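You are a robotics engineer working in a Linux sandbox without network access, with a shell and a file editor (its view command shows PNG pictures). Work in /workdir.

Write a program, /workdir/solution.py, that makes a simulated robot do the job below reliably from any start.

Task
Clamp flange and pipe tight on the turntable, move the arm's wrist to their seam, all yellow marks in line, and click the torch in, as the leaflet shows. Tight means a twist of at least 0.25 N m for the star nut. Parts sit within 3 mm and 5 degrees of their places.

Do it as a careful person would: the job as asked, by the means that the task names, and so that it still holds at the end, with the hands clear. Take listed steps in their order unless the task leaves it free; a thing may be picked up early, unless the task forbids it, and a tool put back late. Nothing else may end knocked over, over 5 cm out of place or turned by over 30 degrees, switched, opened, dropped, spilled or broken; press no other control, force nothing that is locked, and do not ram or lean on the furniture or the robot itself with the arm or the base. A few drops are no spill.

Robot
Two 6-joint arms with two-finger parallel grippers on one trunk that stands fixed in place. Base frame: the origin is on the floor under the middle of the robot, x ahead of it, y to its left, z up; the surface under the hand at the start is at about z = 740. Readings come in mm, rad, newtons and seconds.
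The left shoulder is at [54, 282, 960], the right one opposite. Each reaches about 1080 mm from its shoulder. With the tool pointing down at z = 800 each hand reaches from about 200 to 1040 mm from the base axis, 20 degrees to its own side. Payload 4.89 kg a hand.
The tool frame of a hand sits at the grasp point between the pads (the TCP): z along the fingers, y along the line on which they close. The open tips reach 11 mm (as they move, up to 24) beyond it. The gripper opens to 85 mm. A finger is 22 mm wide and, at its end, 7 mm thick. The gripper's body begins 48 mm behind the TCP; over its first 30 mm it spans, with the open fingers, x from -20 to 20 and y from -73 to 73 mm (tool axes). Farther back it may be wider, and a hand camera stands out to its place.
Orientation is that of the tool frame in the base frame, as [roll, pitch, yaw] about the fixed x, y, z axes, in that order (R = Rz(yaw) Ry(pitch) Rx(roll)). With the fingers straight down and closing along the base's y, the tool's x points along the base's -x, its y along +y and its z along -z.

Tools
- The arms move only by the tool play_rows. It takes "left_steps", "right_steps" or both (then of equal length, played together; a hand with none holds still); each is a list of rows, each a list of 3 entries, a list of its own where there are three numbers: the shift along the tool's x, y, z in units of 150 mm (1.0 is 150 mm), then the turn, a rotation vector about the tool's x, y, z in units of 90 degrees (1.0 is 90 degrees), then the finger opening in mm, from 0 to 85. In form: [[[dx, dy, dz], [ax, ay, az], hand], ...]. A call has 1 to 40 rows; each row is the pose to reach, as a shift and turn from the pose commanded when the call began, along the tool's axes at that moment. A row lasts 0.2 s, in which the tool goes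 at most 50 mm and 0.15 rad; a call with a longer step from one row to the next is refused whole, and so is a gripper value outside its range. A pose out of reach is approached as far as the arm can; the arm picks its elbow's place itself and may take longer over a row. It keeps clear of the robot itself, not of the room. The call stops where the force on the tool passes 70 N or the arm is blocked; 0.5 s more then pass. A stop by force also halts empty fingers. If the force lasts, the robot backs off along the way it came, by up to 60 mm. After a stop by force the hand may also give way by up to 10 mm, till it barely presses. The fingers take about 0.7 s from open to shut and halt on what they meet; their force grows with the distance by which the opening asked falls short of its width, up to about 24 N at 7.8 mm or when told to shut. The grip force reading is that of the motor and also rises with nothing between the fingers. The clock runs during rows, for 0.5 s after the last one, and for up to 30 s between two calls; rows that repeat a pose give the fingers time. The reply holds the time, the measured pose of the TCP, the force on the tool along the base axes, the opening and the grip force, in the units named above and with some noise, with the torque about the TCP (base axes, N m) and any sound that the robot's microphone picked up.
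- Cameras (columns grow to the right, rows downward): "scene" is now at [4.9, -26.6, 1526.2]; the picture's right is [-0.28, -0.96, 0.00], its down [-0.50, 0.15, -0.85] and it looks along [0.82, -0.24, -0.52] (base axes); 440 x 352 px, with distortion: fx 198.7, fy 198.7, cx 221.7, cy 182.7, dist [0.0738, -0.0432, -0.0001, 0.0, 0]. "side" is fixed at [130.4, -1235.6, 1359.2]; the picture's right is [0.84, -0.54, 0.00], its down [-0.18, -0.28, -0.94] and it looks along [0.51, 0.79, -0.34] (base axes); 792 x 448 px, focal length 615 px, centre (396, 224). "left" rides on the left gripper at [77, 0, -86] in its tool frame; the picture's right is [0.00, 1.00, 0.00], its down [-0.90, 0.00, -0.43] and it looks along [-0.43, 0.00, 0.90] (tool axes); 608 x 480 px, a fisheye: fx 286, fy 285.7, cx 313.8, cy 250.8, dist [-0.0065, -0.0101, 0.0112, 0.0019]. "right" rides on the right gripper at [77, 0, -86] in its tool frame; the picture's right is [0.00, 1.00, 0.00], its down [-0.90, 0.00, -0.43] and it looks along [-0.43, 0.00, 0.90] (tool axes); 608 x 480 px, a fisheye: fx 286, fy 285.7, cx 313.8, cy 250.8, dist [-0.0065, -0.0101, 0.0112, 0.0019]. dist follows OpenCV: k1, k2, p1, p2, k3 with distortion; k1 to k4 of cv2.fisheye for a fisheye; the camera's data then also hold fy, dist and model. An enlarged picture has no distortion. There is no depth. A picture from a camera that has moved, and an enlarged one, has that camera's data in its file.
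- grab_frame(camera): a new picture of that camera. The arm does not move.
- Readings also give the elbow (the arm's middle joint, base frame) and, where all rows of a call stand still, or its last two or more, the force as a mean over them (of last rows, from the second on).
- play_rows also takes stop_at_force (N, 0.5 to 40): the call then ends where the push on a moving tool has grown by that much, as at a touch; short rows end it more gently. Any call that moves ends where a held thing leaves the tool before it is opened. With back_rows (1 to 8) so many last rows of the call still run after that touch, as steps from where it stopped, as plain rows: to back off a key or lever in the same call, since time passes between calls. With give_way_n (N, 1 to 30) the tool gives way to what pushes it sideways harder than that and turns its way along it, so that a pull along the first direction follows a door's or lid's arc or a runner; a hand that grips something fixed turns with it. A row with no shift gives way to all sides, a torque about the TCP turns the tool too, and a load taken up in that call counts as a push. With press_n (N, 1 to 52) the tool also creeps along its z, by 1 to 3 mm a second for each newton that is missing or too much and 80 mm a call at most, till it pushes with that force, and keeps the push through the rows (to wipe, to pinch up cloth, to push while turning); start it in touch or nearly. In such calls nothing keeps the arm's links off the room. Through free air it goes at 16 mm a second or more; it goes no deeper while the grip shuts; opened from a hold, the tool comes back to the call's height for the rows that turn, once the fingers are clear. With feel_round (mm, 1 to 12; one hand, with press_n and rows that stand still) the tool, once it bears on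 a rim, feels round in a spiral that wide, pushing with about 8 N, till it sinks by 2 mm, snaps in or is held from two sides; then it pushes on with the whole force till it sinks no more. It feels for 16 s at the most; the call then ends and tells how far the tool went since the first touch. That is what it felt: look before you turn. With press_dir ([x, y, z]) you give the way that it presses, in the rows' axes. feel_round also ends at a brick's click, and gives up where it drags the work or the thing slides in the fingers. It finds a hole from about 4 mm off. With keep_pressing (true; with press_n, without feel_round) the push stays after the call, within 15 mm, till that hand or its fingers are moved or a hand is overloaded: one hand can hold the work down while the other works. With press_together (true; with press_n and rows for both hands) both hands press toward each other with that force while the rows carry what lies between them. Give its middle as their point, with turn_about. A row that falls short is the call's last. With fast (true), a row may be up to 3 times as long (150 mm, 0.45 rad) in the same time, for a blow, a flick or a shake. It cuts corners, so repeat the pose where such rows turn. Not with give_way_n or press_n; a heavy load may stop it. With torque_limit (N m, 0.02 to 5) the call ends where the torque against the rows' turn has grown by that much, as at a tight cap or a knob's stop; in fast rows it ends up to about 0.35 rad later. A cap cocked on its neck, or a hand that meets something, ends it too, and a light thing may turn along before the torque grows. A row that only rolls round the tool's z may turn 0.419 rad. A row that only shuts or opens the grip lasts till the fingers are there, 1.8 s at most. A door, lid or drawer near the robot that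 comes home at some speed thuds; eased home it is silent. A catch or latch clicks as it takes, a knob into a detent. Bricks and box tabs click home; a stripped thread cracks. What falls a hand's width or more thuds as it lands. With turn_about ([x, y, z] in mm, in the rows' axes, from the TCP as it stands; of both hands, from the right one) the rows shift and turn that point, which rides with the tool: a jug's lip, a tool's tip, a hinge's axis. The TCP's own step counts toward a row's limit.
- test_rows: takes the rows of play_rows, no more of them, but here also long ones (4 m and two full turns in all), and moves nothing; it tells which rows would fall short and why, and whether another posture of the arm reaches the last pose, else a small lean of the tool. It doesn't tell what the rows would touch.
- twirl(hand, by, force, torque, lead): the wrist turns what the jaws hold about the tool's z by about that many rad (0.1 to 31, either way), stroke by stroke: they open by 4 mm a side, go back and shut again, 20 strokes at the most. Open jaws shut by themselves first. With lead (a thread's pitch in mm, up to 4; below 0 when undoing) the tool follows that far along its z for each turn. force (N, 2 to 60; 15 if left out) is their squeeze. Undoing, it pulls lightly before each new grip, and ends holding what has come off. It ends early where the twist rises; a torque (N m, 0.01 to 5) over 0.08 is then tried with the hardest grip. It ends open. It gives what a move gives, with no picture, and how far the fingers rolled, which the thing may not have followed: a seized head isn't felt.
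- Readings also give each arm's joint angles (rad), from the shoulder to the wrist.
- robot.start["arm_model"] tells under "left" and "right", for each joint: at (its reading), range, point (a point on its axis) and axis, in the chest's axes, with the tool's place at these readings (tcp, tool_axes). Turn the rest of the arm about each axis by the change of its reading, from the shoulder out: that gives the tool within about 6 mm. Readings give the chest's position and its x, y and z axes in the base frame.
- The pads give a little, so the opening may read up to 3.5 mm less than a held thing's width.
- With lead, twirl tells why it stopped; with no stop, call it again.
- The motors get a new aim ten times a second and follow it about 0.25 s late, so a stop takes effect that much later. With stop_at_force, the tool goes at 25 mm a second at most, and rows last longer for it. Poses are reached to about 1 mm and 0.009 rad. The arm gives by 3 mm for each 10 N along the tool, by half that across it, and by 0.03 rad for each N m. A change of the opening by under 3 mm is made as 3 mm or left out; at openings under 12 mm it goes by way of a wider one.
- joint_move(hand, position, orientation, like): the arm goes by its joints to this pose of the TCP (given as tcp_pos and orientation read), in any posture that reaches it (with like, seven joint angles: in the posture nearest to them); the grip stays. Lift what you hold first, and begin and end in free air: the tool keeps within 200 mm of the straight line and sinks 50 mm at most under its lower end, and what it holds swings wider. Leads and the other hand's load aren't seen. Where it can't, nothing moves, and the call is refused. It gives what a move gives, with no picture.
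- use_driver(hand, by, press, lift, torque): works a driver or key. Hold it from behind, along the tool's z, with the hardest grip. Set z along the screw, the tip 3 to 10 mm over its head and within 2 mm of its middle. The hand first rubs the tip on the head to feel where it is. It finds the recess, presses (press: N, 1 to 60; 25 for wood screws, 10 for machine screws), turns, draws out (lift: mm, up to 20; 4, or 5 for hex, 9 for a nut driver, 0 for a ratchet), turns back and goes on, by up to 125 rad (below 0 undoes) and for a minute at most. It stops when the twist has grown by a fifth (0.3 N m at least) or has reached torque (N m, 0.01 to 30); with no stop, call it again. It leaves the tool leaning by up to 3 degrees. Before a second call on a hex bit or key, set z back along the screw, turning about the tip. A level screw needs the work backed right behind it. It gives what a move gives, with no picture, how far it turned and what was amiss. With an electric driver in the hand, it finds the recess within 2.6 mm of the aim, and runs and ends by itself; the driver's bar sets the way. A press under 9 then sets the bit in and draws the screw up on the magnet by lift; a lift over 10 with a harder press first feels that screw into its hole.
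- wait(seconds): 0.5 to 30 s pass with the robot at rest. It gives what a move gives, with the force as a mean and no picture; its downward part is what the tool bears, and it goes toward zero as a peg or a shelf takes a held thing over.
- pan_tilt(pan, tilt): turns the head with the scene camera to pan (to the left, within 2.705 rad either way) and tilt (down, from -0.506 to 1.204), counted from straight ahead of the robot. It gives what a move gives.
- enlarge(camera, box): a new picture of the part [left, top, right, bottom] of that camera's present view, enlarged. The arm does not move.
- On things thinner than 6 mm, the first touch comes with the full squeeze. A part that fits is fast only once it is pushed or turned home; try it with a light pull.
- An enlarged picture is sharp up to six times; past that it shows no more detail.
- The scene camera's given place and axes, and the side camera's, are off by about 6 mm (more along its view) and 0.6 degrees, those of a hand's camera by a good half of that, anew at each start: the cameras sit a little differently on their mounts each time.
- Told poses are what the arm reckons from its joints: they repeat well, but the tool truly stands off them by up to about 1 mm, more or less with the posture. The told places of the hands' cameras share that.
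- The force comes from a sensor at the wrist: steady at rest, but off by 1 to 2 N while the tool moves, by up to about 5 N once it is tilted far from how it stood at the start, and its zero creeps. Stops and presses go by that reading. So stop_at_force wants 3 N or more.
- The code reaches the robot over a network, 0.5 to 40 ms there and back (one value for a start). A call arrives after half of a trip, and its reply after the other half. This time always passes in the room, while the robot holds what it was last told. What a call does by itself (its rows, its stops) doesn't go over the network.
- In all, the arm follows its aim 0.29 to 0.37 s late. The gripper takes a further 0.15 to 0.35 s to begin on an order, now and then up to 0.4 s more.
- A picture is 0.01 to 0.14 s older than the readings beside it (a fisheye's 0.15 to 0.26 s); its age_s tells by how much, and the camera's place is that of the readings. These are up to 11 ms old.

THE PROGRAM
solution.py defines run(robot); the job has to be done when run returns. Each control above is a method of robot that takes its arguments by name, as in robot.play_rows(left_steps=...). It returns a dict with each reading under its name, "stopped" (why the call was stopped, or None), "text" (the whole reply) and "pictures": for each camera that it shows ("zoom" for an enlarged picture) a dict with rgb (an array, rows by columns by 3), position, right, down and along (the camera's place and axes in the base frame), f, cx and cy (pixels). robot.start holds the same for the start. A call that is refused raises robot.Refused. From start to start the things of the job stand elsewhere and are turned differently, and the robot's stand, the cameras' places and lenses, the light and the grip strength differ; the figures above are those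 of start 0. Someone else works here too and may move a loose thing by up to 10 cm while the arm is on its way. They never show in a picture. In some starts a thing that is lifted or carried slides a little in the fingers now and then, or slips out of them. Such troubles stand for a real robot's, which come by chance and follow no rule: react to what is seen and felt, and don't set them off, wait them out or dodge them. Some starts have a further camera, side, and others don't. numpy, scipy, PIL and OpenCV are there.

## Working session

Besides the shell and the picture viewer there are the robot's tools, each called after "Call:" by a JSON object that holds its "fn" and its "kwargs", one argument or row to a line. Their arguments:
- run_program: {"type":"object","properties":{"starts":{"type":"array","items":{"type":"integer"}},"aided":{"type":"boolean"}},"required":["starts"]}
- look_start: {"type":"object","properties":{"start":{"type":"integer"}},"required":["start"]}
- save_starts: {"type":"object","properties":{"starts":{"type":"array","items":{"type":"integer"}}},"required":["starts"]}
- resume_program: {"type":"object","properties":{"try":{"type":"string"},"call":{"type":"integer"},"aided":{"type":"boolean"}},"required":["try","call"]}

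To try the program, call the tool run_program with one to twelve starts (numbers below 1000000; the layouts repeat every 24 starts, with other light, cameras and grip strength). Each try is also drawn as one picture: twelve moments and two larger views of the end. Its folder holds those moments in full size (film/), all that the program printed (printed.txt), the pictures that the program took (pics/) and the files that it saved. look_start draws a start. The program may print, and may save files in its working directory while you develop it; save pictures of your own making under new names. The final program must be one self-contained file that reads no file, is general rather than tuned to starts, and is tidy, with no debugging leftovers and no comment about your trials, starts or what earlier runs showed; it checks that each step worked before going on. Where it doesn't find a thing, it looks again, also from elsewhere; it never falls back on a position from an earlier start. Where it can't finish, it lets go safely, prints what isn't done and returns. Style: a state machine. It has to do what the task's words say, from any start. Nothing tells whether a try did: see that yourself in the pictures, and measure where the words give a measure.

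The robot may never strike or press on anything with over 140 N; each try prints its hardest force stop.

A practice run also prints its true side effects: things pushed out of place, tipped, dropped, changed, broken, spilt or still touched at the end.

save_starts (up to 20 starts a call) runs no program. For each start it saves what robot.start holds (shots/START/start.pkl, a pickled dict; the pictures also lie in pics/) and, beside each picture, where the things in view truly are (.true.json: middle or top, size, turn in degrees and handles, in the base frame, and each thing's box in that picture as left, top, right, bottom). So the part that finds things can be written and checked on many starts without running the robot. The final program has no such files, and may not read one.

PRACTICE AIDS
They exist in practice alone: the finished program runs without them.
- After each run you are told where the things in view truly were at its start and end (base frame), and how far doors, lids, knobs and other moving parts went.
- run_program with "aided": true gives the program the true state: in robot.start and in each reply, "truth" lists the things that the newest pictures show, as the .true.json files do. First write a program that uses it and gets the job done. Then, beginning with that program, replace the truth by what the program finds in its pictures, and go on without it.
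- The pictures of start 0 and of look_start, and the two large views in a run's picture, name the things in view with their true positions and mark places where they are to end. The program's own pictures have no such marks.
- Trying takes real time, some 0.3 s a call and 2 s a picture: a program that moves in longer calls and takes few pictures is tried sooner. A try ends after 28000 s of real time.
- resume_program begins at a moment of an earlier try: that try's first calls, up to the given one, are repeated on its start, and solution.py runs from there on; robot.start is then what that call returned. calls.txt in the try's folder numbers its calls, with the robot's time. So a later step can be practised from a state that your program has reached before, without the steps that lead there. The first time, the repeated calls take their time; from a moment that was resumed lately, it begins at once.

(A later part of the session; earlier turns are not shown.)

```bash
cd /workdir && ls && wc -l src/*.py dev/*.py && cat src/a_geometry.py src/b_models.py
```

```text
dev
lst.py
mont.py
my
pics
runs
shots
solution.py
src
start0
   226 src/a_geometry.py
   168 src/b_models.py
   188 src/c_vision.py
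   216 src/d_scene.py
   159 src/e_hand.py
   229 src/f_planning.py
   306 src/g_job.py
    44 dev/ba.py
    45 dev/ba2.py
    84 dev/core0.py
    24 dev/e1.py
    32 dev/e2.py
    43 dev/e3.py
    34 dev/e4.py
    23 dev/e5.py
    16 dev/e6.py
     6 dev/e7.py
    44 dev/fake.py
    82 dev/fit0.py
    73 dev/lib.py
    80 dev/lib0.py
    14 dev/m.py
    31 dev/ortho.py
    14 dev/t1.py
    15 dev/t10.py
    26 dev/t11.py
    16 dev/t12.py
     8 dev/t13.py
    22 dev/t14.py
    21 dev/t15.py
    21 dev/t16.py
     9 dev/t17.py
    11 dev/t18.py
     5 dev/t2.py
    23 dev/t3.py
     7 dev/t4.py
    20 dev/t5.py
    20 dev/t6.py
     7 dev/t7.py
    12 dev/t8.py
    21 dev/t9.py
    24 dev/wrap.py
  2469 total
"""Sets up the pipe-weld trainer as its leaflet shows.

The mandrel, flange, pipe, washer and star nut go onto the turntable's stud, the nut is
tightened, the wrist, forearm and upper arm are turned to their yellow marks, and the torch is
clicked into the wrist. Things are found by fitting their outlines to the pictures of the hand
cameras. Lengths are in mm, angles in degrees, and "height" counts from the bench top.
"""
import collections
import functools
import itertools
from dataclasses import dataclass

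import cv2
import numpy as np
from scipy.spatial.transform import Rotation

X, Y, Z = np.eye(3)
BENCH = 740.0


# ---------------------------------------------------------------------------- geometry

def length(v):
    return np.sqrt(np.einsum("...i,...i", v, v))


def unit(v):
    v = np.asarray(v, float)
    return v / (length(v)[..., None] + 1e-12)


def spin(vector):
    """The rotation matrix of a rotation vector in degrees."""
    return cv2.Rodrigues(np.radians(np.asarray(vector, float)))[0]


def turn(axis, angle):
    return spin(unit(axis) * angle)


def angle_between(a, b):
    return np.degrees(np.arccos(np.clip(unit(a) @ unit(b), -1, 1)))


def angle_of(R):
    return np.degrees(np.arccos(np.clip((np.trace(R) - 1) / 2, -1, 1)))


def swing(a, b):
    """The rotation vector that takes direction a to direction b by the shortest way."""
    return unit(np.cross(a, b)) * angle_between(a, b)


def on_bench(point, height=0.0):
    return np.array([point[0], point[1], BENCH + height])


class Pose:
    def __init__(self, p=(0, 0, 0), R=np.eye(3)):
        self.p, self.R = np.asarray(p, float), R
        self.x, self.y, self.z = R.T

    def __matmul__(self, other):
        return Pose(self.at(other.p), self.R @ other.R)

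    def at(self, local):
        return self.p + np.asarray(local, float) @ self.R.T

    def local(self, points):
        return (points - self.p) @ self.R

    def inverse(self):
        return Pose(-self.p @ self.R, self.R.T)

    def shifted(self, shift):
        return Pose(self.p + shift, self.R)

    def turned(self, vector, about):
        R = spin(vector)
        return Pose(about + R @ (self.p - about), R @ self.R)


# ---------------------------------------------------------------------------- shapes
# A body is a list of (shape, pose). Each shape answers in its own frame.

def ring(radius, height, count, lobes=0.0):
    """Points and tangents round a circle, or round a six-lobed star with notches that deep."""
    angle = (np.arange(count + 1)[:, None] + [0, 0.01]) * 2 * np.pi / count
    r = radius - lobes * (1 - np.abs(np.cos(3 * angle)))
    points = np.stack([r * np.cos(angle), r * np.sin(angle), np.full_like(r, height)], -1)[:-1]
    return points[:, 0], unit(points[:, 1] - points[:, 0])


class Lathe:
    """A solid of revolution about z, given by (height, radius) pairs from the bottom up."""

    def __init__(self, colour, profile, bores=(), lobes=0.0):
        self.colour = colour
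        bottom, top = profile[0][0], profile[-1][0]
        spans = [(*a, *b) for a, b in zip(profile, profile[1:]) if b[0] > a[0]]
        self.walls = [s for s in spans if s[2] - s[0] >= 4 and not lobes]
        self.cores = [(h0, h1, min(r0, r1) - lobes) for h0, r0, h1, r1 in spans]
        self.hulls = np.array([(h0, h1, max(r0, r1)) for h0, r0, h1, r1 in spans])
        self.middle = Z * (bottom + top) / 2
        self.extent = np.hypot((top - bottom) / 2, self.hulls[:, 2].max())
        path = np.array([(bottom, 0), *profile, (top, 0)], float)
        circles = [b for a, b, c in zip(path, path[1:], path[2:]) if angle_between(b - a, c - b) > 35]
        circles += [(h, r) for r in bores for h in (bottom, top)]
        self.rims = [ring(r, h, int(np.clip(3 * r, 16, 72)), lobes) for h, r in circles if r > 2]
        skin = []
        for h0, r0, h1, r1 in spans:
            count = round((h1 - h0) / 7)
            for t in (np.arange(count) + 0.5) / max(count, 1):
                points = ring(r0 + t * (r1 - r0) - lobes / 2, h0 + t * (h1 - h0), 12)[0]
                skin.append((points, unit(points * [1, 1, 0])))
        inner = max(bores, default=0)
        faces = [(bottom, inner, profile[0][1]), (top, profile[-1][1], inner)]
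        faces += [(a[0], a[1], b[1]) for a, b in zip(profile, profile[1:]) if a[0] == b[0]]
        for h, below, above in faces:
            if abs(below - above) > 3:
                skin.append((ring((below + above) / 2, h, 12)[0], np.tile(Z * np.sign(below - above), (12, 1))))
        self.skin = [np.vstack(column) for column in zip(*skin)]

    def edges(self, eye):
        lines = list(self.rims)
        azimuth, distance = np.arctan2(eye[1], eye[0]), np.hypot(eye[0], eye[1]) + 1e-9
        for h0, r0, h1, r1 in self.walls:
            cosine = (r0 + (r1 - r0) * (eye[2] - h0) / (h1 - h0)) / distance
            if abs(cosine) < 0.97:
                t = np.linspace(0.1, 0.9, int(np.clip((h1 - h0) / 2, 3, 20)))[:, None]
                for a in azimuth + np.arccos(cosine) * np.array([1, -1]):
                    out = np.array([np.cos(a), np.sin(a), 0])
                    along = (r1 - r0) * out + (h1 - h0) * Z
                    lines.append((r0 * out + h0 * Z + t * along, np.tile(unit(along), (len(t), 1))))
        return [np.vstack(column) for column in zip(*lines)]

    def hides(self, points, eye):
        ray = eye - points + 1e-9
        a, b = (ray[:, :2] ** 2).sum(1), (ray[:, :2] * points[:, :2]).sum(1)
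        c = (points[:, :2] ** 2).sum(1)
        hidden = np.zeros(len(points), bool)
        for h0, h1, r in self.cores:
            root = np.sqrt(np.maximum(b * b - a * (c - (r - 0.25) ** 2), 0))
            ends = (np.array([[h0 + 0.25], [h1 - 0.25]]) - points[:, 2]) / ray[:, 2]
            enter = np.maximum(np.maximum((-b - root) / a, ends.min(0)), 0)
            hidden |= enter < np.minimum(np.minimum((-b + root) / a, ends.max(0)), 1)
        return hidden

    def distance(self, points):
        h0, h1, r = self.hulls.T[:, :, None]
        side = np.hypot(points[:, 0], points[:, 1]) - r
        end = np.maximum(h0 - points[:, 2], points[:, 2] - h1)
        outside = np.hypot(np.maximum(side, 0), np.maximum(end, 0))
        return (outside + np.minimum(np.maximum(side, end), 0)).min(0)

    def cloud(self):
        return np.vstack([ring(r, h, 12)[0] for h0, h1, r in self.hulls
                          for h in np.linspace(h0, h1, 2 + int((h1 - h0) / 12))])


class Block:
    """A box between two corners. Only the rim of its top counts as an outline, and only if asked."""

    def __init__(self, colour, xs, ys, zs, outlined=False):
        self.colour, self.outlined = colour, outlined
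        self.low, self.high = np.sort(np.array([xs, ys, zs], float)).T
        self.middle, self.extent = (self.low + self.high) / 2, length(self.high - self.low) / 2
        top = np.array([self.low + (self.high - self.low) * [u, v, 1]
                        for u in (0.1, 0.3, 0.7, 0.9) for v in (0.1, 0.3, 0.7, 0.9)])
        self.skin = [top, np.tile(Z, (len(top), 1))]

    def edges(self, eye):
        corners = self.low + (self.high - self.low) * np.array([[0, 0, 1], [1, 0, 1], [1, 1, 1], [0, 1, 1]])
        t = np.linspace(0.05, 0.95, 30 if self.outlined else 0)[:, None]
        lines = [(a + t * (b - a), np.tile(unit(b - a), (len(t), 1)))
                 for a, b in zip(corners, np.roll(corners, 1, 0))]
        return [np.vstack(column) for column in zip(*lines)]

    def hides(self, points, eye):
        ends = (np.array([self.low + 0.25, self.high - 0.25])[:, None] - points) / (eye - points + 1e-9)
        return np.maximum(ends.min(0).max(1), 0) < np.minimum(ends.max(0).min(1), 1)

    def distance(self, points):
        beyond = np.maximum(self.low - points, points - self.high)
        return length(np.maximum(beyond, 0)) + np.minimum(beyond.max(1), 0)

    def cloud(self):
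        counts = 2 + ((self.high - self.low) / 13).astype(int)
        grid = np.array(list(itertools.product(*map(range, counts)))) / (counts - 1)
        return self.low + grid[((grid == 0) | (grid == 1)).any(1)] * (self.high - self.low)


def placed(shapes, pose=Pose()):
    return [(shape, pose) for shape in shapes]


def cloud(body):
    return np.vstack([pose.at(shape.cloud()) for shape, pose in body])


def hidden(points, eye, body):
    """Which of the points the body hides from the eye."""
    result = np.zeros(len(points), bool)
    if len(points):
        rays = unit(points - eye)
        mean = unit(rays.mean(0))
        fan = np.arccos(min((rays @ mean).min(), 1))
        ways = np.array([pose.p + pose.R @ shape.middle for shape, pose in body]) - eye
        sizes = np.array([shape.extent for shape, _ in body]) / length(ways)
        near = (sizes >= 1) | (np.arccos(np.clip(unit(ways) @ mean, -1, 1)) < fan + np.arcsin(np.minimum(sizes, 1)))
        for shape, pose in itertools.compress(body, near):
            result |= shape.hides(pose.local(points), pose.local(eye))
    return result


def clearance(points, body, enough=30.0):
    """The least distance from the points to the body, up to a distance that is enough."""
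    middle = (points.min(0) + points.max(0)) / 2
    extent = length(points - middle).max()
    least = enough
    for shape, pose in body:
        if shape.distance(pose.local(middle)[None])[0] - extent < least:
            least = min(least, shape.distance(pose.local(points)).min())
    return least


# ---------------------------------------------------------------------------- the hand

CAMERA = Pose([76.7, 0, -86], np.array([[0, 1, 0], [-0.9026, 0, -0.4305], [-0.4305, 0, 0.9026]]).T)
HOUSING = [Block(None, (-28, 28), (-50, 50), (-100, -80)),
           Block(None, (66, 102), (-14, 14), (-128, -88)),
           Block(None, (-57, -25), (-20, 20), (-128, -83)),
           Lathe(None, [(-300, 60), (-190, 60), (-190, 42), (-100, 42)])]


def tip_reach(opening):
    """How far the finger tips stand beyond the TCP."""
    return np.interp(opening, [0, 15, 27, 40, 58, 70, 85], [24.4, 24.7, 24, 22.7, 19.7, 16.5, 11.2])


@functools.lru_cache(maxsize=None)
def fingers(opening):
    tip, half = tip_reach(opening), opening / 2
    shapes = [Block(None, (-21, 21), (-63 - opening / 8, 63 + opening / 8), (-90, -47))]
    for side in (1, -1):
        shapes += [Block(None, (-11, 11), (side * half, side * (half + 8)), (tip - 18, tip)),
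                   Block(None, (-11, 11), (side * half, side * (half + 13)), (tip - 38, tip - 18)),
                   Block(None, (-20, 20), (side * (half + 1), side * min(half + 34, 73)), (-48, tip - 38))]
    return shapes


@functools.lru_cache(maxsize=None)
def hand_cloud(opening):
    return cloud(placed(fingers(opening) + HOUSING))


# ---------------------------------------------------------------------------- the loose things

@dataclass(frozen=True, eq=False)
class Thing:
    """A loose thing. Its z axis points up when it is in place; the torch's points to its tail."""
    name: str
    shapes: list
    colour: str             # what gives it away on the bench
    cue: float              # where along its axis that colour is
    width: float            # across the place where it is gripped
    waist: float            # where along its axis it is gripped when it lies
    rests: tuple            # the tilts at which it can come to rest, the wanted one first
    grips: tuple = ()       # the grips in which it is fitted: the fingers' slant and place along its axis
    seat: float = 0.0       # its height on the turntable
    guide: float = 0.0      # the height of the top of what it slides onto

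    def body(self, pose):
        return placed(self.shapes, pose)

    def points(self):
        return cloud(placed(self.shapes))

    def middle(self):
        return (self.points.min(0) + self.points.max(0)) / 2

    def radius(self):
        return length(self.points - self.middle).max()

    def resting(self, point, tilt, yaw=0.0):
        """Its pose when it rests at that tilt with its cue over the point."""
        R = turn(Z, yaw) @ turn(Y, tilt)
        return Pose(point - self.cue * R[:, 2] * [1, 1, 0] - Z * (self.points @ R[2]).min(), R)


STUD_TOP = 160.5
MANDREL = Thing("mandrel", [Lathe("copper", [(0, 24), (8, 24), (8, 13.35), (34, 13.35), (36, 11.35)], [5.25])],
                "copper", cue=14, width=26.7, waist=24, rests=(0, 112, 180),
                grips=((25, 29), (12, 39), (0, 39)), seat=67, guide=STUD_TOP)
FLANGE = Thing("flange", [Lathe("steel", [(0, 29), (11.6, 29), (12, 28.6)], [13.65])],
               "steel", cue=6, width=58, waist=14, rests=(0, 90),
               grips=((25, 16), (32, 16), (12, 16), (0, 16)), seat=75, guide=103)
PIPE = Thing("pipe", [Lathe("iron", [(0, 16.85), (50, 16.85)], [13.65])],
             "iron", cue=25, width=33.7, waist=25, rests=(0, 90),
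             grips=((12, 34), (25, 34), (0, 34)), seat=87, guide=103)
WASHER = Thing("washer", [Lathe("brass", [(0, 20), (10, 20)], [5.25])],
               "brass", cue=5, width=40, waist=14, rests=(0, 90),
               grips=((12, 16), (0, 16), (25, 16)), seat=137, guide=STUD_TOP)
NUT = Thing("star nut", [Lathe("red", [(15, 21), (27.7, 21), (30, 18.4)], lobes=3.5),
                         Lathe("red", [(0, 10.9), (15, 10.9)], [5])],
            "red", cue=18, width=39.5, waist=22, rests=(0, 60, 90, 180),
            grips=((0, 21),), seat=147, guide=STUD_TOP)
TORCH = Thing("torch", [Lathe("copper", [(-115, 0.6), (-100, 2.5), (-100, 6.1), (-86, 8.95), (-56, 8.95)]),
                        Lathe("steel", [(-56, 7.05), (-40, 7.05), (-40, 8), (-34, 11), (0, 11), (0, 15.95),
                                        (7.1, 15.95)]),
                        Lathe("iron", [(7.1, 13.45), (62, 13.45), (70, 10.2)]), Lathe("brass", [(70, 6.8), (76, 6.8)])],
              "copper", cue=-76, width=26.9, waist=28, rests=(90,), grips=((75, 25), (85, 24), (65, 27)))
PARTS = [MANDREL, FLANGE, PIPE, WASHER, NUT]

STAND = Thing("torch stand", [Lathe("iron", [(4, 18), (122, 18)], [12.8]), Block(None, (-12, 12), (-52, 52), (0, 7)),
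                              Block("plate", (-30, 30), (-30, 30), (0, 4), outlined=True)],
              "iron", cue=0, width=36, waist=0, rests=(0,))
LEAFLET = [Block("paper", (0, 298), (-210, 210), (-3, 0), outlined=True)]


# ---------------------------------------------------------------------------- the rig

STUD = Pose([-100, 210, 0])
PLATE = Block("plate", (-170, 45), (-50, 285), (0, 8), outlined=True)
COLUMN = Lathe(None, [(8, 34), (21, 34), (21, 18), (180.5, 18), (180.5, 35.5), (187.3, 35.5)])
DRIVE = [Block("green", (-50, 50), (-50, 50), (8, 54)), Block(None, (50, 125), (-21, 21), (8, 52))]
TURNTABLE = Lathe(None, [(58.5, 44.8), (67, 44.8), (67, 4.85), (STUD_TOP - 1, 4.85), (STUD_TOP, 4)])
HUB = Lathe("teal", [(188, 22), (215, 22)])
UPPER_LINK = Block("teal", (0, 120), (-14, 14), (191, 213))
ELBOW = [Lathe("teal", [(148, 20.5), (180.5, 20.5)]), Lathe(None, [(180.5, 35.5), (187.3, 35.5)]),
         Block("teal", (0, 60), (-11, 11), (150, 172))]
WRIST_DIAL = [Lathe(None, [(-40.5, 18), (-32, 18)]), Lathe("teal", [(-32, 18), (-22, 18)])]
SOCKET = Lathe("teal", [(-15, 18), (15, 18)], [12.6])
HANDLE_STEM = Lathe(None, [(18, 3.5), (36, 3.5)])
UPPER_KNOB = Lathe("red", [(215, 8), (224, 11), (249.3, 11), (252.3, 8)])
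FORE_KNOB = Lathe("red", [(172, 8), (181, 11), (207, 11), (210, 8)])
WRIST_KNOB = Lathe("red", [(36, 6.5), (37.5, 8), (68.5, 8), (70, 6.5)])
BENCH_TOP = Block(None, (-345, 390), (-480, 780), (-40, 0))
BENCH_BACK = [Block(None, (240, 390), (-480, 780), (0, 120)), Block(None, (370, 400), (-480, 780), (0, 500))]


@dataclass(frozen=True, eq=False)
class Joint:
    name: str
    index: int
    goal: float             # where its yellow marks are in line
    detents: range
    knob: Lathe
    width: float
    grip: float             # how far along the knob's axis it is gripped
    lag: float              # how far it stays behind the hand that turns it


WRIST = Joint("wrist", 2, 45, range(0, 61, 15), WRIST_KNOB, width=16, grip=54, lag=2)
FOREARM = Joint("forearm", 1, 90, range(15, 121, 15), FORE_KNOB, width=22, grip=202, lag=3)
UPPER_ARM = Joint("upper arm", 0, 0, range(-15, 106, 15), UPPER_KNOB, width=22, grip=240, lag=0.3)
JOINTS = [UPPER_ARM, FOREARM, WRIST]


class Rig:
    """The turntable and the teaching arm, with the origin on the bench under the column."""

    def __init__(self, base, angles):
        self.base, self.angles = base, np.array(angles, float)
        self.stud = base @ STUD
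        self.upper = base @ Pose(R=turn(Z, 90 + angles[0]))
        self.fore = self.upper @ Pose([120, 0, 0], turn(Z, angles[1]))
        self.socket = self.fore @ Pose([100, 0, 161], turn(X, -angles[2]))
        self.knobs = [self.upper @ Pose([120, 0, 0]), self.fore @ Pose([48.2, 0, 0]),
                      self.socket @ Pose(R=turn(X, -90))]
        self.hinges = [(base.p, base.z), (self.fore.p, base.z), (self.socket.p, -self.socket.x)]

    def changed(self, shift=np.zeros(3), yaw=0.0, bends=np.zeros(3)):
        return Rig(Pose(self.base.p + shift, turn(Z, yaw) @ self.base.R), self.angles + bends)

    def bent(self, joint, angle):
        return self.changed(bends=np.eye(3)[joint.index] * (angle - self.angles[joint.index]))

    def fixed(self):
        return placed([PLATE, COLUMN], self.base) + placed([TURNTABLE, *DRIVE], self.stud)

    def arm(self):
        return (placed([HUB, UPPER_LINK], self.upper) + placed([HUB, *ELBOW], self.fore)
                + placed(WRIST_DIAL, self.socket @ Pose(R=turn(Y, 90)))
                + [(SOCKET, self.socket), (HANDLE_STEM, self.knobs[2])]
                + [(joint.knob, pose) for joint, pose in zip(JOINTS, self.knobs)])

    def body(self):
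        return self.fixed() + self.arm()
```

```bash
cd /workdir && cat src/e_hand.py src/f_planning.py
```

```text
# ---------------------------------------------------------------------------- moving a hand

DOWN = np.diag([-1.0, 1, -1])
UPPER_ARM_LENGTH, FOREARM_LENGTH, LINK_RADIUS = 425.0, 392.2, 55.0
WRIST_BACK, WRIST_AHEAD, WRIST_ASIDE = 242.0, 99.7, 133.5
MOST_STRETCH, MOST_ROLL = 814.0, 168.0


class Mishap(Exception):
    """A step has not gone as planned."""


@dataclass
class Load:
    thing: Thing
    pose: Pose              # in the tool's frame


class Hand:
    """One arm: its readings, its kinematics, its camera and its plain moves."""

    def __init__(self, robot, side):
        self.robot, self.side = robot, side
        self.inward = 1 if side == "right" else -1
        self.shoulder = np.add(robot.start["chest position"], robot.start["arm_model"][side]["point"][0])
        self.lens = robot.start["pictures"][side]
        self.mount, self.white = np.zeros(6), np.ones(3)
        self.grip, self.load = 85, None
        self.read(robot.start)
        self.aim = self.pose

    def read(self, reply):
        readings = {key[len(self.side) + 1:]: value for key, value in reply.items() if key.startswith(self.side)}
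        self.pose = Pose(readings["tcp_pos"], Rotation.from_euler("xyz", readings["orientation"]).as_matrix())
        self.force = np.array(readings.get("mean force", readings["wrist_force"]))
        self.torque = np.array(readings["wrist_torque"])
        self.opening, self.reply = readings["opening"], reply

    def heard(self, sound):
        return any("heard" in line and sound in line for line in self.reply["text"].splitlines())

    # kinematics

    def wrist(self, p, z):
        """The wrist's centre from the shoulder, the normal of the arm's plane and the fifth joint's axis."""
        centre = p - WRIST_BACK * z - self.shoulder
        azimuth = np.arctan2(centre[1], centre[0]) - np.arcsin(
            self.inward * min(WRIST_ASIDE / length(centre[:2]), 1))
        normal = np.array([-np.sin(azimuth), np.cos(azimuth), 0])
        return centre, normal, unit(np.cross(z, normal))

    def roll(self, pose):
        axis = self.wrist(pose.p, pose.z)[2]
        return np.degrees(np.arctan2(axis @ pose.y, -axis @ pose.x))

    def rolled(self, p, z, roll=0.0):
        """The tool's pose with the last joint at that angle; at 0 the camera is on the shoulder's side."""
        x = turn(z, roll) @ -self.wrist(p, z)[2]
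        return Pose(p, np.array([x, np.cross(z, x), z]).T)

    def leaning(self, p, lean, roll=0.0):
        """A pose with the fingers down and leaning away from the shoulder by that angle."""
        away = unit((p - self.shoulder) * [1, 1, 0])
        return self.rolled(p, turn(np.cross(away, Z), lean) @ -Z, roll)

    def links(self, pose):
        """Points along the forearm and the wrist, or None if the arm can't take that pose."""
        centre, normal, axis = self.wrist(pose.p, pose.z)
        bend = centre - WRIST_AHEAD * axis
        end = bend - self.inward * WRIST_ASIDE * normal
        stretch = length(end)
        if not 280 < stretch < MOST_STRETCH or abs(pose.z @ normal) > 0.88 or abs(self.roll(pose)) > MOST_ROLL:
            return None
        cosine = (UPPER_ARM_LENGTH ** 2 + stretch ** 2 - FOREARM_LENGTH ** 2) / (2 * UPPER_ARM_LENGTH * stretch)
        elbow = turn(normal, -np.degrees(np.arccos(cosine))) @ unit(end) * UPPER_ARM_LENGTH
        return self.shoulder + np.vstack([np.linspace(elbow, end, 12), np.linspace(end, bend, 4),
                                          np.linspace(bend, centre, 4)])

    def between(self, a, b, step, turn_step=7.0):
        """Poses from a to b on a straight line, with the last joint staying within its range."""
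        rolls, tilt = (self.roll(a), self.roll(b)), swing(a.z, b.z)
        count = 1 + int(max(length(b.p - a.p) / step, angle_of(a.R.T @ b.R) / turn_step))
        while True:
            poses = [self.rolled(a.p + t * (b.p - a.p), spin(t * tilt) @ a.z, np.interp(t, (0, 1), rolls))
                     for t in np.linspace(0, 1, count + 1)]
            if all(angle_of(p.R.T @ q.R) < turn_step + 1 for p, q in zip(poses, poses[1:])) or count > 200:
                return poses[1:]
            count += 2

    # moves

    def move(self, *goals, step=40, rest=0, grip=None, **options):
        """Goes through the goals in rows of that length, and rests for some rows. True if it was stopped."""
        poses = []
        for a, b in zip((self.aim, *goals), goals):
            poses += poses[-1:] + self.between(a, b, step)
        self.grip = self.grip if grip is None else grip
        return self.follow(poses + [goals[-1]] * rest, **options)

    def follow(self, poses, **options):
        """Plays one row for each pose. True if it was stopped."""
        while poses:
            near = list(itertools.takewhile(lambda p: angle_of(self.aim.R.T @ p.R) < 160, poses[:40]))
            poses = poses[len(near):]
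            if self.play(near, **options):
                return True
        return False

    def play(self, poses, **options):
        steps = [self.aim.inverse() @ pose for pose in poses]
        rows = [[(s.p / 150).tolist(), (Rotation.from_matrix(s.R).as_rotvec(degrees=True) / 90).tolist(),
                 float(self.grip)] for s in steps]
        self.read(self.robot.play_rows(**{self.side + "_steps": rows}, **options))
        stopped, goal = bool(self.reply["stopped"]), poses[-1]
        if stopped or "press_n" in options or length(self.pose.p - goal.p) > 2.5:
            self.aim = self.pose
        elif length(steps[-1].p) > 0.5 and angle_of(steps[-1].R) < 0.35:
            way, miss = unit(goal.p - self.aim.p), self.pose.p - goal.p
            self.aim = self.pose.shifted(-way * (miss @ way))
        else:
            self.aim = goal
        self.mind_load()
        return stopped

    def mind_load(self):
        if self.load and self.opening < self.load.thing.width - 12:
            name, self.load = self.load.thing.name, None
            raise Mishap(f"the {name} slipped out")

    def travel(self, *goals, **options):
        """A move through free air."""
        if self.move(*goals, **options) or length(self.pose.p - goals[-1].p) > 6:
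            raise Mishap(f"the {self.side} hand didn't get through: {self.reply['stopped']}")

    def set_fingers(self, opening):
        self.load = None
        self.move(self.aim, grip=opening)

    def wait(self):
        self.read(self.robot.wait(seconds=0.5))
        self.mind_load()

    # pictures

    def look(self):
        picture = self.robot.grab_frame(camera=self.side)["pictures"][self.side]
        return View(picture, self.pose, self.opening, self.mount, self.white)

    def look_at(self, point, radius):
        """An enlarged picture of what lies within that radius of the point."""
        seen = (self.pose @ CAMERA).local(point)
        size = np.array(self.lens["rgb"].shape[1::-1])
        half = np.clip(self.lens["f"] * radius / length(seen), 51, 200)
        middle = np.clip(project(self.lens, seen[None])[0], half, size - half)
        box = [int(v) for v in (*(middle - half), *(middle + half))]
        picture = self.robot.enlarge(camera=self.side, box=box)["pictures"]["zoom"]
        return View(picture, self.pose, self.opening, self.mount, self.white)


# ---------------------------------------------------------------------------- planning

HOVER = 60.0            # how far above a grasp the hand stops to look
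PAD_DEPTH = 14.0        # how far the finger tips go past the middle of what they grip
ABOVE_STUD = 18.0
TORCH_OUT = 130.0       # how far out of its seat the torch is lined up


@dataclass
class Grasp:
    hand: Hand
    pose: Pose              # of the tool
    load: Load
    opening: int            # of the fingers on their way in and out


def gripping(frame, slant, along, width, depth=PAD_DEPTH):
    """The tool's pose for a grip across the frame's z axis, slanted against it about the frame's y."""
    R = frame.R @ turn(Y, -slant) @ DOWN
    return Pose(frame.at(along * Z) + (depth - tip_reach(width)) * R[:, 2], R)


def tilt_of(thing, pose):
    """The one of its rests in which the thing is."""
    return min(thing.rests, key=lambda tilt: abs(tilt - angle_between(pose.z, Z)))


def about_axis(pose, bearing):
    return pose @ Pose(R=turn(Z, bearing))


class Planner:
    """Chooses grasps, places and routes that the arms reach and that keep clear of the scene."""

    def __init__(self, scene, right, left):
        self.scene, self.right, self.left = scene, right, left

    def obstacles(self, without=None):
        return self.scene.visible(without) + placed([BENCH_TOP, *BENCH_BACK], self.scene.rig.base)

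    @staticmethod
    def room(hand, pose, opening, obstacles, load=None):
        """How far the arm stays from the obstacles at that pose; minus infinity if it can't take it."""
        links = hand.links(pose)
        if links is None:
            return -np.inf
        room = min(clearance(pose.at(hand_cloud(opening)), obstacles),
                   clearance(links, obstacles, LINK_RADIUS + 30) - LINK_RADIUS)
        return min(room, clearance((pose @ load.pose).at(load.thing.points), obstacles)) if load else room

    def room_on_floor(self, hand, pose, opening, without):
        """Like room, for a pose at which the finger tips may come close to the bench or the plate."""
        obstacles = self.obstacles(without)
        floors = [item for item in obstacles if item[0] in (BENCH_TOP, PLATE)]
        others = [item for item in obstacles if item[0] not in (BENCH_TOP, PLATE)]
        if self.room(hand, pose, round(without.width), floors) < 0.5:
            return -np.inf
        return min(self.room(hand, pose.shifted(rise * Z), opening, others) for rise in (0, HOVER / 2, HOVER))

    # routes

    def route(self, hand, goal, without=None):
        """The poses by which the hand gets to the goal."""
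        obstacles, opening = self.obstacles(without), round(max(hand.opening, hand.grip))

        def room(pose):
            return self.room(hand, pose, opening, obstacles, hand.load)

        def raised(pose, height):
            pose = pose.shifted(max(BENCH + height - pose.p[2], 0) * Z)
            back = unit((hand.shoulder - pose.p) * [1, 1, 0])
            ways = (hand.rolled(pose.p + k * back, pose.z, np.clip(hand.roll(pose), 1 - MOST_ROLL, MOST_ROLL - 1))
                    for k in range(0, 300, 20))
            return next((way for way in ways if hand.links(way) is not None), pose)

        start, routes = hand.aim, [[goal]]
        for height in (110, 170, 240, 300, 360, 420):
            up, down = raised(start, height), raised(goal, height)
            middle = hand.between(up, down, length(down.p - up.p) / 1.9 + 1, 360)[0]
            front = middle.shifted((self.scene.rig.base.p[0] - 320 - middle.p[0]) * X)
            routes += [[up, goal], [down, goal], [up, down, goal], [up, front, down, goal]]
        routes.sort(key=lambda way: sum(30 + length(b.p - a.p) for a, b in zip([start] + way, way)))
        for margin in (22, 12):
            for way in routes:
                poses = (pose for a, b in zip([start] + way, way) for pose in hand.between(a, b, 20))
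                if all(room(pose) > self.margin_at(pose, margin, [(start, room), (goal, room)]) for pose in poses):
                    return way
        raise Mishap(f"there is no free way for the {hand.side} hand")

    @staticmethod
    def margin_at(pose, margin, ends):
        """The margin, less close to an end of the route that has less."""
        for end, room in ends:
            if length(pose.p - end.p) < 45:
                margin = min(margin, room(end) - 1)
        return margin

    # grasps

    def grasps(self, hand, thing, pose, grips):
        """The grasps by which the hand can take the thing where it is, the easiest first."""
        tilt = tilt_of(thing, pose)
        if tilt % 180:
            level = unit(np.cross(Z, pose.z))
            pose = Pose(pose.p, np.array([np.cross(level, pose.z), level, pose.z]).T)
        floor = pose.at(thing.points)[:, 2].min()
        options = []
        for rank, (slant, along) in enumerate(grips):
            for bearing in (0, 180) if tilt % 180 else range(0, 360, 15):
                frame = about_axis(pose, bearing)
                tool = gripping(frame, slant, along, thing.width)
                if tool.z[2] > -0.4:
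                    continue
                depth = min(PAD_DEPTH, (frame.at(along * Z)[2] - floor - 2 - 11 * abs(tool.x[2])) / -tool.z[2])
                if abs(slant) < 70 and thing is not TORCH:
                    depth = min(depth, (along - 2 - 11 * abs(np.sin(np.radians(slant)))) / np.cos(np.radians(slant)))
                tool = gripping(frame, slant, along, thing.width, depth)
                if depth > 2 and hand.links(tool) is not None:
                    cost = 25 * rank + 0.2 * abs(hand.roll(tool)) + 0.1 * angle_of(hand.aim.R.T @ tool.R)
                    options.append((cost, tool, Load(thing, tool.inverse() @ frame)))
        options.sort(key=lambda option: option[0])
        for spare, margin in ((22, 14), (22, 7), (14, 4)):
            opening = min(round(thing.width + spare), 85)
            for _, tool, load in options:
                if self.room_on_floor(hand, tool, opening, thing) > margin:
                    yield Grasp(hand, tool, load, opening)

    def final_grasp(self, thing, pose):
        """A grasp in which the right hand can fit the thing, or None."""
        if tilt_of(thing, pose) != thing.rests[0]:
            return None
        grasps = itertools.islice(self.grasps(self.right, thing, pose, thing.grips), 40)
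        return next((grasp for grasp in grasps if self.delivery(grasp.load)), None)

    def transfer(self, thing):
        """A grasp, and a place to set the thing down at, that bring it closer to being fitted."""
        pose = self.scene.loose[thing]
        now = tilt_of(thing, pose)
        for tilt in (tilt for tilt in thing.rests if tilt <= now):
            if now == 0:
                grips = [*thing.grips, (0, thing.grips[0][1]), (25, thing.grips[0][1]), (38, thing.grips[0][1])]
            else:
                slants = sorted(range(0, 181, 15), key=lambda slant: max(abs(slant - now), abs(slant - tilt)))
                grips = [(sign * slant, thing.waist) for slant in slants[:5] for sign in (1, -1)]
            for hand in (self.right, self.left):
                for grasp in itertools.islice(self.grasps(hand, thing, pose, grips), 6):
                    if place := self.placement(hand, grasp.load, tilt, pose.p):
                        return grasp, place
        raise Mishap(f"neither hand can take the {thing.name} where it is")

    def placement(self, hand, load, tilt, near):
        """The tool's pose at which the load rests at that tilt on a free spot of the bench, or None."""
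        thing, base = load.thing, self.scene.rig.base
        obstacles = [item for item in self.obstacles(thing) if item[0] is not BENCH_TOP]
        spots = [base.at([x, y, 0]) for x in range(-280, 0, 35) for y in range(-330, 560, 35)]
        spots = [spot for spot in spots if 500 < length((spot - self.right.shoulder)[:2]) < 880]
        spots.sort(key=lambda spot: length(spot - near))
        for margin in (42, 25):
            for spot in spots:
                if clearance(spot[None] + 10 * Z, obstacles, 200) < margin + thing.width / 2:
                    continue
                options = []
                for yaw, flip in itertools.product(range(0, 360, 30), (0, 180) if tilt % 180 else (0,)):
                    pose = thing.resting(spot, tilt, yaw)
                    pose = about_axis(pose.shifted((spot - pose.at(thing.middle)) * [1, 1, 0]), flip)
                    tool = pose @ load.pose.inverse()
                    if tool.z[2] < -0.35 and hand.links(tool) is not None:
                        options.append((abs(hand.roll(tool)), pose, tool))
                for _, pose, tool in sorted(options, key=lambda option: option[0]):
                    if (self.rests_freely(thing, pose, obstacles, margin)
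                            and self.room_on_floor(hand, tool, round(min(thing.width + 18, 85)), thing) > 12
                            and (tilt != thing.rests[0] or self.final_grasp(thing, pose))):
                        return tool
        return None

    def rests_freely(self, thing, pose, obstacles, margin):
        points = pose.at(thing.points)
        inside = BENCH_TOP.low[:2] + 35 < self.scene.rig.base.local(points)[:, :2]
        return inside.all() and clearance(points, obstacles, margin) >= margin

    def delivery(self, load):
        """The tool's pose at which the load is seated, and how far short of it the hand has to stop."""
        thing, hand = load.thing, self.right
        seat = self.scene.seat(thing)
        out = TORCH_OUT if thing is TORCH else STUD_TOP + ABOVE_STUD - thing.seat
        near = [TURNTABLE, SOCKET] + [shape for part in self.scene.fitted for shape in part.shapes]
        obstacles = [item for item in self.obstacles(thing) if item[0] not in near]
        tools = [about_axis(seat, bearing) @ load.pose.inverse() for bearing in range(0, 360, 10)]
        if thing is TORCH:
            tools.sort(key=lambda tool: angle_between(tool.z, self.scene.rig.base.R @ [0.75, -0.3, -0.6]))
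        else:
            tools.sort(key=lambda tool: abs(hand.roll(tool)))
        stud_top = self.scene.rig.stud.at(ring(5, STUD_TOP, 8)[0])
        opening = round(min(thing.width + 16, 85))
        for tool in tools[:20]:
            if all(self.room(hand, tool.shifted(k * out * seat.z), opening, obstacles) > 8 for k in (0, 0.3, 0.6, 1)):
                rises = np.arange(out, -0.5, -1)
                blocked = [rise for rise in rises if clearance(
                    stud_top, placed(fingers(round(thing.width)), tool.shifted(rise * seat.z))) < 2.5]
                short = blocked[0] + 1 if blocked else 0
                if thing is TORCH or short < max(thing.guide - thing.seat - 8, 1):
                    return tool, short
        return None

    def knob_path(self, joint):
        """The tool's pose as a function of the joint's angle, for a grasp that suits the whole turn."""
        rig, hand = self.scene.rig, self.right
        angles = np.linspace(rig.angles[joint.index], joint.goal, 7)
        rigs = [rig.bent(joint, angle) for angle in angles]
        others = rig.fixed() + self.scene.stack() + self.scene.clutter()
        options = []
        for slant, bearing in itertools.product(range(-120, 121, 10), range(0, 360, 15)):
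            grip = gripping(Pose(R=turn(Z, bearing)), slant, joint.grip, joint.width)
            tools = [bent.knobs[joint.index] @ grip for bent in rigs[::3]]
            if all(tool.z[2] < -0.55 for tool in tools):
                cost = sum(angle_between(tool.z, -Z) + 0.1 * abs(hand.roll(tool)) for tool in tools)
                options.append((cost, grip))
        for _, grip in sorted(options, key=lambda option: option[0]):
            tools = [bent.knobs[joint.index] @ grip for bent in rigs]
            poses = list(zip(rigs, tools)) + [(rigs[k], tools[k].shifted(-HOVER * tools[k].z)) for k in (0, -1)]
            rolls = [hand.roll(tool) for tool in tools]
            if np.abs(np.diff(rolls)).max() < 90 and all(
                    self.room(hand, tool, joint.width + 22,
                              others + [item for item in self.scene.arm(bent) if item[0] is not joint.knob]) > 5
                    and hand.links(tool.shifted(6 * unit(tool.p - hand.shoulder))) is not None for bent, tool in poses):
                return lambda angle: rig.bent(joint, angle).knobs[joint.index] @ grip
        raise Mishap(f"the {joint.name}'s knob is out of reach")
```

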